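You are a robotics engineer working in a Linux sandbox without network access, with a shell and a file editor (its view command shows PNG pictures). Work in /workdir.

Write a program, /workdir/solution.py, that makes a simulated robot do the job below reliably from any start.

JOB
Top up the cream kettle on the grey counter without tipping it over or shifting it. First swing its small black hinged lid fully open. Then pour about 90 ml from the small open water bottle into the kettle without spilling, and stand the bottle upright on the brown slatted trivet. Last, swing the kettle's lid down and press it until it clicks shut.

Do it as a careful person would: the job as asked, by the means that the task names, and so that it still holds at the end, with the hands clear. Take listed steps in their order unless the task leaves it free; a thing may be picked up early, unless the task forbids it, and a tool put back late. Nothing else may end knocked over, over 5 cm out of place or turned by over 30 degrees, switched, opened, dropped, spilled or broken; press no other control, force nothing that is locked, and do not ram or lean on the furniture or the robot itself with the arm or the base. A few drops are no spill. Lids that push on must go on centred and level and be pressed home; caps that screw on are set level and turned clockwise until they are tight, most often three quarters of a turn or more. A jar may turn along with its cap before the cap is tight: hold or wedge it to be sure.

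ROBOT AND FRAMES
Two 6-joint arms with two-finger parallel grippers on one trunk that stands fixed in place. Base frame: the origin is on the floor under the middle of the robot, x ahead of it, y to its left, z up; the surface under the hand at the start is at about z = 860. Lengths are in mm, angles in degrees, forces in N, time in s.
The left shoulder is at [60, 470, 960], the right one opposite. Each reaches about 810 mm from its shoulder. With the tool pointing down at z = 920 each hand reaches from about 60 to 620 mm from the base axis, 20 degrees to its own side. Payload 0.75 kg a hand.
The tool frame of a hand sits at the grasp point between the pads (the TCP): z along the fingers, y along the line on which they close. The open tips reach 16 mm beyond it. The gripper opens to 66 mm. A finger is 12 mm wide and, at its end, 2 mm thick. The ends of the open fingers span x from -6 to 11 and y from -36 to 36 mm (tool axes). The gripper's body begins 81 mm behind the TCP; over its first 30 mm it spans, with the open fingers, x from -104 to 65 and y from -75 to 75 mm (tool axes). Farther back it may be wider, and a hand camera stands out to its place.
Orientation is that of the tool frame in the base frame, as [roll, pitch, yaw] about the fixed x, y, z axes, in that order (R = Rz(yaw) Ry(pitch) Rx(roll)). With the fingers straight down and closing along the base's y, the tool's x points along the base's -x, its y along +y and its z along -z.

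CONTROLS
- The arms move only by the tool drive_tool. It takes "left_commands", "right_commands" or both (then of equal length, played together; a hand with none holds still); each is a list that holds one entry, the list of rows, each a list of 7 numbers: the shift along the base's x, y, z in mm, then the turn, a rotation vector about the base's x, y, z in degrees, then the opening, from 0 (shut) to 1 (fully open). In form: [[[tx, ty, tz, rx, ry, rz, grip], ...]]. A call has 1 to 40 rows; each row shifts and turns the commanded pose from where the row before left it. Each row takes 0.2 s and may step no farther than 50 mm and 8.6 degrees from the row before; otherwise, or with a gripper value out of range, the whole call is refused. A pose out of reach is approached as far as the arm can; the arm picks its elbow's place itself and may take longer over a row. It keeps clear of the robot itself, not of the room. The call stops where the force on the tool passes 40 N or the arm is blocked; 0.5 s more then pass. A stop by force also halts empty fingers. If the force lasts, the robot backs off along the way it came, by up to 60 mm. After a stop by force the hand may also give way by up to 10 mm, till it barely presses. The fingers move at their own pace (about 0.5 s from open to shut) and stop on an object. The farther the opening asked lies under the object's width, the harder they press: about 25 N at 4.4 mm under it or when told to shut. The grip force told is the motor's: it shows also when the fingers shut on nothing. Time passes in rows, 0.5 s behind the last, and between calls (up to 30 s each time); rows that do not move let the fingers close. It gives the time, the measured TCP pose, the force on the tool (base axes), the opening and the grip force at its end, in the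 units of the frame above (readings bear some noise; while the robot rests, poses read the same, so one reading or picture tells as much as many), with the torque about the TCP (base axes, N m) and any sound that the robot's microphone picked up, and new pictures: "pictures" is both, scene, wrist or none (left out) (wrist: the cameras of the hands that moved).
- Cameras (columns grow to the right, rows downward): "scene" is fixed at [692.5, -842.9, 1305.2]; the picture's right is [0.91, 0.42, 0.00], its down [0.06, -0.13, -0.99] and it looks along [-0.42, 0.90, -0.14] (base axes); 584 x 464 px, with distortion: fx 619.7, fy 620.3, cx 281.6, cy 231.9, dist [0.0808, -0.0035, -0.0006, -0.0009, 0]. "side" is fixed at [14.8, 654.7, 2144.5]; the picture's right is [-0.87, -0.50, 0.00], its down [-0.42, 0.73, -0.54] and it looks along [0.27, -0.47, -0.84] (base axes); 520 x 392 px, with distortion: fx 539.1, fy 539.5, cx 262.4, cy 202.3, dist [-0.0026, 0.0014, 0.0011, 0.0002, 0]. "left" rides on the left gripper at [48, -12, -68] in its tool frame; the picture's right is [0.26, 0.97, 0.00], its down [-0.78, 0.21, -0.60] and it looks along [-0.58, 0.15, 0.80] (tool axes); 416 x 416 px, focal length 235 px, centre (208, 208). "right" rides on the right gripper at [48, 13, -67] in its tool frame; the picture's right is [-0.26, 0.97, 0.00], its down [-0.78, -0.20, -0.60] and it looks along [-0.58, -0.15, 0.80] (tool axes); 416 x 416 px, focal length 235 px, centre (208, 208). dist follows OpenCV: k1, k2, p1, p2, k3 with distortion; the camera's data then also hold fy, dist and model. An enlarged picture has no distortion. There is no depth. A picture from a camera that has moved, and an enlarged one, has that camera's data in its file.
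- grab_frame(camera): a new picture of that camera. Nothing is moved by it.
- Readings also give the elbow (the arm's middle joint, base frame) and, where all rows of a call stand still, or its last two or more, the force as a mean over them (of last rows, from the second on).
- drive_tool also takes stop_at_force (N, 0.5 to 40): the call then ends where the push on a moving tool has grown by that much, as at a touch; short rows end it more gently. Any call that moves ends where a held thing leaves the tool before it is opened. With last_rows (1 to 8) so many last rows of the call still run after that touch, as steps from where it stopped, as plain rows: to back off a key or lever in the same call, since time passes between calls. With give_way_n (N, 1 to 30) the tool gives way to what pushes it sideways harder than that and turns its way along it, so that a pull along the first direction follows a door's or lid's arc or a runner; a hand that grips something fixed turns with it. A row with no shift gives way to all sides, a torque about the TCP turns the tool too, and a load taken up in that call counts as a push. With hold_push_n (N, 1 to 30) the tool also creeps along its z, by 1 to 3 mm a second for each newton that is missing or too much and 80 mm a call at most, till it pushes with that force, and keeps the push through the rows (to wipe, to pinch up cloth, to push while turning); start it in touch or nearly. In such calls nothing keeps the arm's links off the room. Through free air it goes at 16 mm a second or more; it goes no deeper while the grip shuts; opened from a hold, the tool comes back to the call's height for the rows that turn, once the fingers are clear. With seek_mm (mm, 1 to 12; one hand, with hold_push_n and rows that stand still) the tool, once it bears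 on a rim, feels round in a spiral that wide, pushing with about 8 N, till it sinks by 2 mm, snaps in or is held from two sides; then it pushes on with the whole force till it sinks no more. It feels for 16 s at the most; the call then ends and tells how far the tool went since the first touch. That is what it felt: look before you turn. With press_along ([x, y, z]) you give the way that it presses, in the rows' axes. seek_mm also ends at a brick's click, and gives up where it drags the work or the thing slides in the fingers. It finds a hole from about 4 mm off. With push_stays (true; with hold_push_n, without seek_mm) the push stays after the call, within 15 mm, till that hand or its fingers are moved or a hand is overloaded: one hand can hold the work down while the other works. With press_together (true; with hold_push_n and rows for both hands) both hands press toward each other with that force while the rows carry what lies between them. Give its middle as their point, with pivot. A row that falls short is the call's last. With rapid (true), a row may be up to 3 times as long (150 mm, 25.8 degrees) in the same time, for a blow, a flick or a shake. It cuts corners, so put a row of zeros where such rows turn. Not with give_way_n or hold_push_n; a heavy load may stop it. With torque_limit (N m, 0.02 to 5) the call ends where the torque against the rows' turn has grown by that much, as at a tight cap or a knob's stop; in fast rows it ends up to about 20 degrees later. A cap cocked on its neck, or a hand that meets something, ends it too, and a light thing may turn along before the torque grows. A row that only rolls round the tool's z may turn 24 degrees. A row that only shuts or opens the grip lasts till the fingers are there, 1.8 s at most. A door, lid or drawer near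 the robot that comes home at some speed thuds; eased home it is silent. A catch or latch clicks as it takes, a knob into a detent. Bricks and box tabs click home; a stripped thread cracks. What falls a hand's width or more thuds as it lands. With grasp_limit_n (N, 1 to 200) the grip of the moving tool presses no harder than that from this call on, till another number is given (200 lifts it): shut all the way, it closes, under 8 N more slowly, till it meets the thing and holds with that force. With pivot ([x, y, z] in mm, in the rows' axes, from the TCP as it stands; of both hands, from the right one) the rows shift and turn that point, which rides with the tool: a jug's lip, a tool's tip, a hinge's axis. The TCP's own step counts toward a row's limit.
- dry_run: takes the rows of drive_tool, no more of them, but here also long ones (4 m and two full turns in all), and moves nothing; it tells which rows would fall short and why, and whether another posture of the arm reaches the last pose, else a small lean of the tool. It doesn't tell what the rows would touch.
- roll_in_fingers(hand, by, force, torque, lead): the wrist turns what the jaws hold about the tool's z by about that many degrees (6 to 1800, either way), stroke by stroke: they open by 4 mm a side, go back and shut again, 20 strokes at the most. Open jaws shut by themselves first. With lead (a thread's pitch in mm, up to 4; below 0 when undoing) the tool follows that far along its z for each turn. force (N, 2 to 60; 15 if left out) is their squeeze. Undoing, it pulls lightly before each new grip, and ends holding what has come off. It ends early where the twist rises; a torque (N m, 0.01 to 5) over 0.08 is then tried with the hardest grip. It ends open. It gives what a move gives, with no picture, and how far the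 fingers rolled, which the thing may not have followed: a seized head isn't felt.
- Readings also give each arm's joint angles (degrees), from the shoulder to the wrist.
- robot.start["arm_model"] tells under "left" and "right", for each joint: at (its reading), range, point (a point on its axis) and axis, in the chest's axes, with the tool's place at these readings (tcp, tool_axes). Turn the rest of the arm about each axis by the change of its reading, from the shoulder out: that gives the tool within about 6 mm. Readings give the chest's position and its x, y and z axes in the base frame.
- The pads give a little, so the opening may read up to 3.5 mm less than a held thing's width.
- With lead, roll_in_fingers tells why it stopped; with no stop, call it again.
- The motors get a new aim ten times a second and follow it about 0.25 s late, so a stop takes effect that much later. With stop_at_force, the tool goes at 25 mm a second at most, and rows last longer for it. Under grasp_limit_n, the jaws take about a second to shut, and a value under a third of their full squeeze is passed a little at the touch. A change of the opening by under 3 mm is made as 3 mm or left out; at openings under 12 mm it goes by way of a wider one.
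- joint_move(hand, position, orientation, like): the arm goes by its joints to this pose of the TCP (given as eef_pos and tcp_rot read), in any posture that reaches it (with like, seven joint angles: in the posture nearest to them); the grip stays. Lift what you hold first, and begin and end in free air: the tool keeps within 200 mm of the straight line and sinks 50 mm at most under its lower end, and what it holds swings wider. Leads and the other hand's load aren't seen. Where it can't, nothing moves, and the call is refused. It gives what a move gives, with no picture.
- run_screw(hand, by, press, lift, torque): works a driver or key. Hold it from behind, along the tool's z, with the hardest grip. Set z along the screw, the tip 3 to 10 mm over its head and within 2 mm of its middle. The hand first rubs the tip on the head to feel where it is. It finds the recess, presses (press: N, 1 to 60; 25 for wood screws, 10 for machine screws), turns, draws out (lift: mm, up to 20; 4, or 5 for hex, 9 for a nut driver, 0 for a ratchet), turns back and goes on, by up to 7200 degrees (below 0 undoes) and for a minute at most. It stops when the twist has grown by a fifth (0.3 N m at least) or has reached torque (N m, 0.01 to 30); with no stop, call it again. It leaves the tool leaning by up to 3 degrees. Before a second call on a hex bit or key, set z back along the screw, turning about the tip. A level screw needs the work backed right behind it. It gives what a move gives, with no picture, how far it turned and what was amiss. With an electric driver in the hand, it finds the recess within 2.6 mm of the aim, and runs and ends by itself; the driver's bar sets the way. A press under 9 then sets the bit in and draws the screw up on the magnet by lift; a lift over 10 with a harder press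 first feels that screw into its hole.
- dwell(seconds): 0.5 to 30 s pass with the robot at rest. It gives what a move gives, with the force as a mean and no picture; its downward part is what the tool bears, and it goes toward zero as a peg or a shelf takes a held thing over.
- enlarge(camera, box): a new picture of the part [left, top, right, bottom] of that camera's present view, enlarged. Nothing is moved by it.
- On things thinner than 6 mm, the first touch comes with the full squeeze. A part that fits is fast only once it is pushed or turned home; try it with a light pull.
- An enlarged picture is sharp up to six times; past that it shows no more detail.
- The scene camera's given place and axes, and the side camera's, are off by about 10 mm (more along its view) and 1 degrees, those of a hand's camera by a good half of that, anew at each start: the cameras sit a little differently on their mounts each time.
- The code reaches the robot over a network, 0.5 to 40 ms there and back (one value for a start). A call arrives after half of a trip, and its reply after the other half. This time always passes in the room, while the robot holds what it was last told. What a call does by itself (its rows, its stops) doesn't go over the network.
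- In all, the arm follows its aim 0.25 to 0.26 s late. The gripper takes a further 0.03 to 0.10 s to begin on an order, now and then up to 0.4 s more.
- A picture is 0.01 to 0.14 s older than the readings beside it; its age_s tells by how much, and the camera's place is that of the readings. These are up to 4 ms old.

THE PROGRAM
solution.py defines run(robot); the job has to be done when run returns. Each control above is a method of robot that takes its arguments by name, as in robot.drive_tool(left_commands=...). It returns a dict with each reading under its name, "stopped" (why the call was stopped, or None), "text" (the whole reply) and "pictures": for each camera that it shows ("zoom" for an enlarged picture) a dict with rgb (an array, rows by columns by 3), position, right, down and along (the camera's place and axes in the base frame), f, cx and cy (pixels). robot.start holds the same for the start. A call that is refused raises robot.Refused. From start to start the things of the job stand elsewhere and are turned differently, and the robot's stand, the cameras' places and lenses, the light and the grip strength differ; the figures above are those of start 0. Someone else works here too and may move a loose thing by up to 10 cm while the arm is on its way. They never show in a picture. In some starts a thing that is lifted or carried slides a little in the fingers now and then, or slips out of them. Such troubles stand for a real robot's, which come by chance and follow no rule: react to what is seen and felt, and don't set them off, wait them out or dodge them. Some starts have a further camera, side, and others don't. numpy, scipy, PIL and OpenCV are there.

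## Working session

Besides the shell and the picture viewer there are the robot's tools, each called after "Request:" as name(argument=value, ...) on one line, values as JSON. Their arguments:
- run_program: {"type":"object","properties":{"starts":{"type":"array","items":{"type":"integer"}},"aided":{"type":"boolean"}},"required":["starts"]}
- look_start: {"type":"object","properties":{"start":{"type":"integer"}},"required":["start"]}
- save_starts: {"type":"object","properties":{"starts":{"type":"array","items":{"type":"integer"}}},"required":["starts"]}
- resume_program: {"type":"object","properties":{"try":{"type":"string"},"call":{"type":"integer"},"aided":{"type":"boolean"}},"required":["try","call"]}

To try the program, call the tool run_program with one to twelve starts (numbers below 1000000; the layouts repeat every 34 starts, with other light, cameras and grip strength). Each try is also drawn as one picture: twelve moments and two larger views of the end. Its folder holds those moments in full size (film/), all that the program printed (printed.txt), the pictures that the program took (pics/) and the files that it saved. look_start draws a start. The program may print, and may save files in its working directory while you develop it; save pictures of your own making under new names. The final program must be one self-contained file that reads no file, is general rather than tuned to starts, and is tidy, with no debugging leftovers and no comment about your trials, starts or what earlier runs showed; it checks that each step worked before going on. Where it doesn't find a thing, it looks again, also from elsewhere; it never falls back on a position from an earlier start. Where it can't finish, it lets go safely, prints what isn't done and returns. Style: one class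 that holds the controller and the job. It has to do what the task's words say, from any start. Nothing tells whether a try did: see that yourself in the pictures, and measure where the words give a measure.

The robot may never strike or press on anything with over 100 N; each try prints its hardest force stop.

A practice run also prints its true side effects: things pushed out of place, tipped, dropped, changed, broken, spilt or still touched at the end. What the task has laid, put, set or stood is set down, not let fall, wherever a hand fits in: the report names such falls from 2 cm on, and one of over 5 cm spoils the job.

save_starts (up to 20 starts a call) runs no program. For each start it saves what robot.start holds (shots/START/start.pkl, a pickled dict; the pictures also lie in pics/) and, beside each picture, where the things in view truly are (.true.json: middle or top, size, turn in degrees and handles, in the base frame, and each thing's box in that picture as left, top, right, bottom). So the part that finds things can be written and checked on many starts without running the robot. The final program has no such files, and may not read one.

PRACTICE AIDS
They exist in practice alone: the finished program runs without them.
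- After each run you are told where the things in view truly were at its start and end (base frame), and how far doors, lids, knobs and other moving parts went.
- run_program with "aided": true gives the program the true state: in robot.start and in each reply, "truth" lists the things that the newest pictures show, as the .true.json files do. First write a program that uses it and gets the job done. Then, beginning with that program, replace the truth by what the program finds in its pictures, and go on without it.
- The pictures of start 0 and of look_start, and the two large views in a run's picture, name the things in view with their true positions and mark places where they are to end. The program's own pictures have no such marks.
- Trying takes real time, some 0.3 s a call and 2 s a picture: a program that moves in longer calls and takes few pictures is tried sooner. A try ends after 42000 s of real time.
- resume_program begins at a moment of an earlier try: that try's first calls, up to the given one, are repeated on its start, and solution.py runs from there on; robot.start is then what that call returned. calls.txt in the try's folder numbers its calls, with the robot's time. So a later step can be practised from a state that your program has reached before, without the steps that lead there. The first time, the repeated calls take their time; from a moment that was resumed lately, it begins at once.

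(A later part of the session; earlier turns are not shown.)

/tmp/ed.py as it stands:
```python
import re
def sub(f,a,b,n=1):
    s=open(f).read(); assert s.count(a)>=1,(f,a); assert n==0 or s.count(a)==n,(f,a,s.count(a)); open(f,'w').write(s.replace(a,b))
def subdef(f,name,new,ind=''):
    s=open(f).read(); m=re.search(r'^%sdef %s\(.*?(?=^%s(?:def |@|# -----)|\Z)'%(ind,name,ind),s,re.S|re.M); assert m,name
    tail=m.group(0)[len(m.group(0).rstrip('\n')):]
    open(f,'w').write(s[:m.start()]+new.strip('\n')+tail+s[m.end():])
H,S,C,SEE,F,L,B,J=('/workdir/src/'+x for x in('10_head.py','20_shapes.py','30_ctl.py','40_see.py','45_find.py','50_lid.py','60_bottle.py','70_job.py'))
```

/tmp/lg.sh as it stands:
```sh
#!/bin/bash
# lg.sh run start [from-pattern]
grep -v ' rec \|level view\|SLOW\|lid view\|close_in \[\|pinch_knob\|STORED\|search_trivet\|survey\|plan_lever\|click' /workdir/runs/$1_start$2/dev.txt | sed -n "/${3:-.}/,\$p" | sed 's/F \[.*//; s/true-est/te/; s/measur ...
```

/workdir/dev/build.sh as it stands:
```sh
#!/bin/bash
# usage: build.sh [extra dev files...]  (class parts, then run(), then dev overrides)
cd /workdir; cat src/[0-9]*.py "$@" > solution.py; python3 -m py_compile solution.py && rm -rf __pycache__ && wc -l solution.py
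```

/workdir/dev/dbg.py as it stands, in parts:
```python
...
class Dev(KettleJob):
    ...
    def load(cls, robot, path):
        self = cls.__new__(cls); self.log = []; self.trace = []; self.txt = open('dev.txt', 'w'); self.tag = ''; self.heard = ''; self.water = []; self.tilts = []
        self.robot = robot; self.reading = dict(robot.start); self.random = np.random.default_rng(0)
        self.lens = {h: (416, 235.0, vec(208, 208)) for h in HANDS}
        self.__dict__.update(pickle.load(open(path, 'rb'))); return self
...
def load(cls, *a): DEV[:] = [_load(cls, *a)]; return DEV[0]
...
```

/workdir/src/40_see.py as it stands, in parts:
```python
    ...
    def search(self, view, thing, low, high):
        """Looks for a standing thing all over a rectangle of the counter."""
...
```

Request:
run_program(starts=[283,277,54,64], aided=true)

```text
start 283: the program ran to its end; ended at 546 s after 367 calls; force stops 0; side effects: none; picture: runs/034_start283/film.png
truly, at the start (base frame, mm): kettle lid middle [485.0, -219.0, 1059.0], turned to -0.0 degrees (shut 0.0, open 82.0); small water bottle middle [464.0, 23.0, 964.0], turned 106.0 degrees; kettle middle [512.0, -212.0, 958.0], turned 17.0 degrees; metal trivet middle [336.0, 199.0, 864.0], turned 115.0 degrees; paper cup middle [410.0, 600.0, 890.0], turned 0.0 degrees; bottle cap middle [550.0, 735.0, 1159.0], turned -10.0 degrees; plastic beaker middle [550.0, 735.0, 1145.0], turned 5.0 degrees; coffee cup middle [576.0, -560.0, 888.0], turned -110.0 degrees; washing machine start button middle [309.0, 517.0, 760.0], slid to -0.0 (shut 0.0, open 2.0); tall water bottle middle [550.0, 735.0, 1006.0], turned -10.0 degrees; kettle switch middle [563.0, -298.0, 882.0], turned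 to -0.0 degrees (shut 0.0, open 14.0); coffee pot middle [539.0, -722.0, 918.0], turned -110.0 degrees; washing machine power button middle [309.0, 622.0, 760.0], slid to -0.0 (shut 0.0, open 2.0); bottle cap middle [600.0, 330.0, 867.0], turned 0.0 degrees; left hot plate heat dial middle [653.0, -385.0, 903.0], turned to 210.0 degrees (shut 210.0, open 0.0)
truly, at the end (base frame, mm): kettle lid middle [531.0, -206.0, 1116.0], turned to 81.7 degrees (shut 0.0, open 82.0); small water bottle middle [464.0, 23.0, 964.0], turned 106.0 degrees; kettle middle [510.0, -213.0, 958.0], turned 17.0 degrees; metal trivet middle [336.0, 199.0, 864.0], turned 115.0 degrees; paper cup middle [410.0, 600.0, 890.0], turned 0.0 degrees; kettle switch middle [561.0, -298.0, 882.0], turned to 0.0 degrees (shut 0.0, open 14.0); bottle cap middle [550.0, 735.0, 1159.0], turned -10.0 degrees; plastic beaker middle [550.0, 735.0, 1145.0], turned 5.0 degrees; tall water bottle middle [550.0, 735.0, 1006.0], turned -10.0 degrees; washing machine power button middle [309.0, 622.0, 760.0], slid to -0.0 (shut 0.0, open 2.0); bottle cap middle [600.0, 330.0, 867.0], turned 0.0 degrees
truly, parts that move: kettle lid turns from 0 (shut) to 82 (open) degrees: -0 at the start, -0 to 82 on the way, 81.7 at the end; washing machine start button slides from 0 (shut) to 2 (open) mm: -0 at the start, -0 to -0 on the way, -0 at the end; kettle switch turns from 0 (shut) to 14 (open) degrees: -0 at the start, -0 to -0 on the way, 0 at the end; washing machine power button slides from 0 (shut) to 2 (open) mm: -0 at the start, -0 to -0 on the way, -0 at the end; left hot plate heat dial turns from 210 (shut) to 0 (open) degrees: 210 at the start, 210 to 210 on the way, 210 at the end; right hot plate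 heat dial turns from 210 (shut) to 0 (open) degrees: 210 at the start, 210 to 210 on the way, 210 at the end
Done: about 90 ml poured, bottle on the trivet, lid shut.

start 277: the program ran to its end; ended at 495 s after 339 calls; force stops 0; side effects: none; picture: runs/034_start277/film.png
truly, at the start (base frame, mm): kettle lid middle [532.0, -242.0, 1059.0], turned to -0.0 degrees (shut 0.0, open 82.0); small water bottle middle [475.0, 46.0, 964.0], turned 9.0 degrees; kettle middle [560.0, -240.0, 958.0], turned 6.0 degrees; metal trivet middle [334.0, 282.0, 864.0], turned 147.0 degrees; paper cup middle [410.0, 500.0, 890.0], turned 0.0 degrees; bottle cap middle [550.0, 635.0, 1159.0], turned -10.0 degrees; plastic beaker middle [550.0, 635.0, 1145.0], turned 5.0 degrees; tall water bottle middle [550.0, 635.0, 1006.0], turned -10.0 degrees; bottle cap middle [585.0, 750.0, 1174.0], turned -40.0 degrees; washing machine power button middle [309.0, 522.0, 760.0], slid to -0.0 (shut 0.0, open 2.0); washing machine start button middle [309.0, 417.0, 760.0], slid to -0.0 (shut 0.0, open 2.0); kettle switch middle [595.0, -333.0, 882.0], turned to -0.0 degrees (shut 0.0, open 14.0); coffee cup middle [576.0, -660.0, 888.0], turned -110.0 degrees; washing machine program dial middle [301.0, 677.0, 776.0], turned to -0.0 degrees (shut 0.0, open 315.0); grey-capped bottle middle [585.0, 750.0, 1014.0], turned -40.0 degrees; left hot plate heat dial middle [653.0, -485.0, 903.0], turned to 210.0 degrees (shut 210.0, open 0.0)
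truly, at the end (base frame, mm): kettle lid middle [580.0, -237.0, 1116.0], turned to 81.7 degrees (shut 0.0, open 82.0); small water bottle middle [475.0, 46.0, 964.0], turned 9.0 degrees; kettle middle [559.0, -240.0, 958.0], turned 7.0 degrees; metal trivet middle [334.0, 282.0, 864.0], turned 147.0 degrees; paper cup middle [410.0, 500.0, 890.0], turned 0.0 degrees; bottle cap middle [550.0, 635.0, 1159.0], turned -10.0 degrees; plastic beaker middle [550.0, 635.0, 1145.0], turned 5.0 degrees; kettle switch middle [594.0, -333.0, 882.0], turned to 0.0 degrees (shut 0.0, open 14.0); tall water bottle middle [550.0, 635.0, 1006.0], turned -10.0 degrees; washing machine power button middle [309.0, 522.0, 760.0], slid to -0.0 (shut 0.0, open 2.0); bottle cap middle [585.0, 750.0, 1174.0], turned -40.0 degrees; tea tin lid middle [825.0, -50.0, 979.0], turned -90.0 degrees; grey-capped bottle middle [585.0, 750.0, 1014.0], turned -40.0 degrees; washing machine program dial middle [301.0, 677.0, 776.0], turned to -0.0 degrees (shut 0.0, open 315.0); kettle base middle [816.0, -246.0, 871.0], turned 60.0 degrees
truly, parts that move: kettle lid turns from 0 (shut) to 82 (open) degrees: -0 at the start, -0 to 82 on the way, 81.7 at the end; washing machine power button slides from 0 (shut) to 2 (open) mm: -0 at the start, -0 to -0 on the way, -0 at the end; washing machine start button slides from 0 (shut) to 2 (open) mm: -0 at the start, -0 to -0 on the way, -0 at the end; kettle switch turns from 0 (shut) to 14 (open) degrees: -0 at the start, -0 to -0 on the way, 0 at the end; washing machine program dial turns from 0 (shut) to 315 (open) degrees: -0 at the start, -0 to -0 on the way, -0 at the end; left hot plate heat dial turns from 210 (shut) to 0 (open) degrees: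 210 at the start, 210 to 210 on the way, 210 at the end; near wall cupboard door turns from 0 (shut) to 100 (open) degrees: 0 at the start, 0 to 0 on the way, 0 at the end; wide glazed door handle turns from 0 (shut) to 35 (open) degrees: -0 at the start, -0 to -0 on the way, -0 at the end
Done: about 90 ml poured, bottle on the trivet, lid shut.

start 54: the program ran to its end; ended at 488 s after 316 calls; force stops 0; side effects: none; picture: runs/034_start54/film.png
truly, at the start (base frame, mm): kettle lid middle [602.0, -180.0, 1059.0], turned to -0.0 degrees (shut 0.0, open 82.0); small water bottle middle [625.0, 3.0, 964.0], turned 108.0 degrees; kettle middle [629.0, -172.0, 958.0], turned 18.0 degrees; metal trivet middle [544.0, 217.0, 864.0], turned 34.0 degrees; paper cup middle [510.0, 500.0, 890.0], turned 0.0 degrees; bottle cap middle [650.0, 635.0, 1159.0], turned -10.0 degrees; plastic beaker middle [650.0, 635.0, 1145.0], turned 5.0 degrees; washing machine power button middle [409.0, 522.0, 760.0], slid to -0.0 (shut 0.0, open 2.0); washing machine start button middle [409.0, 417.0, 760.0], slid to -0.0 (shut 0.0, open 2.0); tall water bottle middle [650.0, 635.0, 1006.0], turned -10.0 degrees; washing machine program dial middle [401.0, 677.0, 776.0], turned to -0.0 degrees (shut 0.0, open 315.0)
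truly, at the end (base frame, mm): kettle lid middle [649.0, -165.0, 1116.0], turned to 81.7 degrees (shut 0.0, open 82.0); small water bottle middle [625.0, 3.0, 964.0], turned 108.0 degrees; kettle middle [629.0, -172.0, 958.0], turned 18.0 degrees; metal trivet middle [544.0, 217.0, 864.0], turned 34.0 degrees; paper cup middle [510.0, 500.0, 890.0], turned 0.0 degrees; bottle cap middle [650.0, 635.0, 1159.0], turned -10.0 degrees; plastic beaker middle [650.0, 635.0, 1145.0], turned 5.0 degrees; tea tin lid middle [925.0, -50.0, 979.0], turned -90.0 degrees; tall water bottle middle [650.0, 635.0, 1006.0], turned -10.0 degrees; left hot plate heat dial middle [753.0, -485.0, 903.0], turned to 210.0 degrees (shut 210.0, open 0.0)
truly, parts that move: kettle lid turns from 0 (shut) to 82 (open) degrees: -0 at the start, -0 to 82 on the way, 81.7 at the end; washing machine power button slides from 0 (shut) to 2 (open) mm: -0 at the start, -0 to -0 on the way, -0 at the end; washing machine start button slides from 0 (shut) to 2 (open) mm: -0 at the start, -0 to -0 on the way, -0 at the end; washing machine program dial turns from 0 (shut) to 315 (open) degrees: -0 at the start, -0 to -0 on the way, -0 at the end; left hot plate heat dial turns from 210 (shut) to 0 (open) degrees: 210 at the start, 210 to 210 on the way, 210 at the end; kettle switch turns from 0 (shut) to 14 (open) degrees: -0 at the start, -0 to -0 on the way, -0 at the end; right hot plate heat dial turns from 210 (shut) to 0 (open) degrees: 210 at the start, 210 to 210 on the way, 210 at the end
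Done: about 90 ml poured, bottle on the trivet, lid shut.

start 64: the program ran to its end; ended at 479 s after 305 calls; force stops 0; side effects: none; picture: runs/034_start64/film.png
truly, at the start (base frame, mm): kettle lid middle [542.0, -264.0, 1059.0], turned to -0.0 degrees (shut 0.0, open 82.0); small water bottle middle [524.0, 69.0, 964.0], turned 79.0 degrees; kettle middle [570.0, -266.0, 958.0], turned -4.0 degrees; metal trivet middle [467.0, 252.0, 864.0], turned -37.0 degrees; paper cup middle [460.0, 550.0, 890.0], turned 0.0 degrees; bottle cap middle [600.0, 685.0, 1159.0], turned -10.0 degrees; plastic beaker middle [600.0, 685.0, 1145.0], turned 5.0 degrees; washing machine start button middle [359.0, 467.0, 760.0], slid to -0.0 (shut 0.0, open 2.0); tall water bottle middle [600.0, 685.0, 1006.0], turned -10.0 degrees; kettle switch middle [588.0, -364.0, 882.0], turned to -0.0 degrees (shut 0.0, open 14.0); washing machine power button middle [359.0, 572.0, 760.0], slid to -0.0 (shut 0.0, open 2.0); coffee cup middle [626.0, -610.0, 888.0], turned -110.0 degrees
truly, at the end (base frame, mm): kettle lid middle [592.0, -267.0, 1116.0], turned to 81.7 degrees (shut 0.0, open 82.0); small water bottle middle [524.0, 69.0, 964.0], turned 79.0 degrees; kettle middle [570.0, -266.0, 958.0], turned -3.0 degrees; metal trivet middle [467.0, 252.0, 864.0], turned -37.0 degrees; paper cup middle [460.0, 550.0, 890.0], turned 0.0 degrees; kettle switch middle [588.0, -364.0, 882.0], turned to 0.0 degrees (shut 0.0, open 14.0); bottle cap middle [600.0, 685.0, 1159.0], turned -10.0 degrees; plastic beaker middle [600.0, 685.0, 1145.0], turned 5.0 degrees; left hot plate heat dial middle [703.0, -435.0, 903.0], turned to 210.0 degrees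 (shut 210.0, open 0.0); tall water bottle middle [600.0, 685.0, 1006.0], turned -10.0 degrees
truly, parts that move: kettle lid turns from 0 (shut) to 82 (open) degrees: -0 at the start, -0 to 82 on the way, 81.7 at the end; washing machine start button slides from 0 (shut) to 2 (open) mm: -0 at the start, -0 to -0 on the way, -0 at the end; kettle switch turns from 0 (shut) to 14 (open) degrees: -0 at the start, -0 to -0 on the way, 0 at the end; washing machine power button slides from 0 (shut) to 2 (open) mm: -0 at the start, -0 to -0 on the way, -0 at the end; left hot plate heat dial turns from 210 (shut) to 0 (open) degrees: 210 at the start, 210 to 210 on the way, 210 at the end; right hot plate heat dial turns from 210 (shut) to 0 (open) degrees: 210 at the start, 210 to 210 on the way, 210 at the end; near wall cupboard door turns from 0 (shut) to 100 (open) degrees: 0 at the start, 0 to 0 on the way, 0 at the end; washing machine program dial turns from 0 (shut) to 315 (open) degrees: -0 at the start, -0 to -0 on the way, -0 at the end
Done: about 90 ml poured, bottle on the trivet, lid shut.
```

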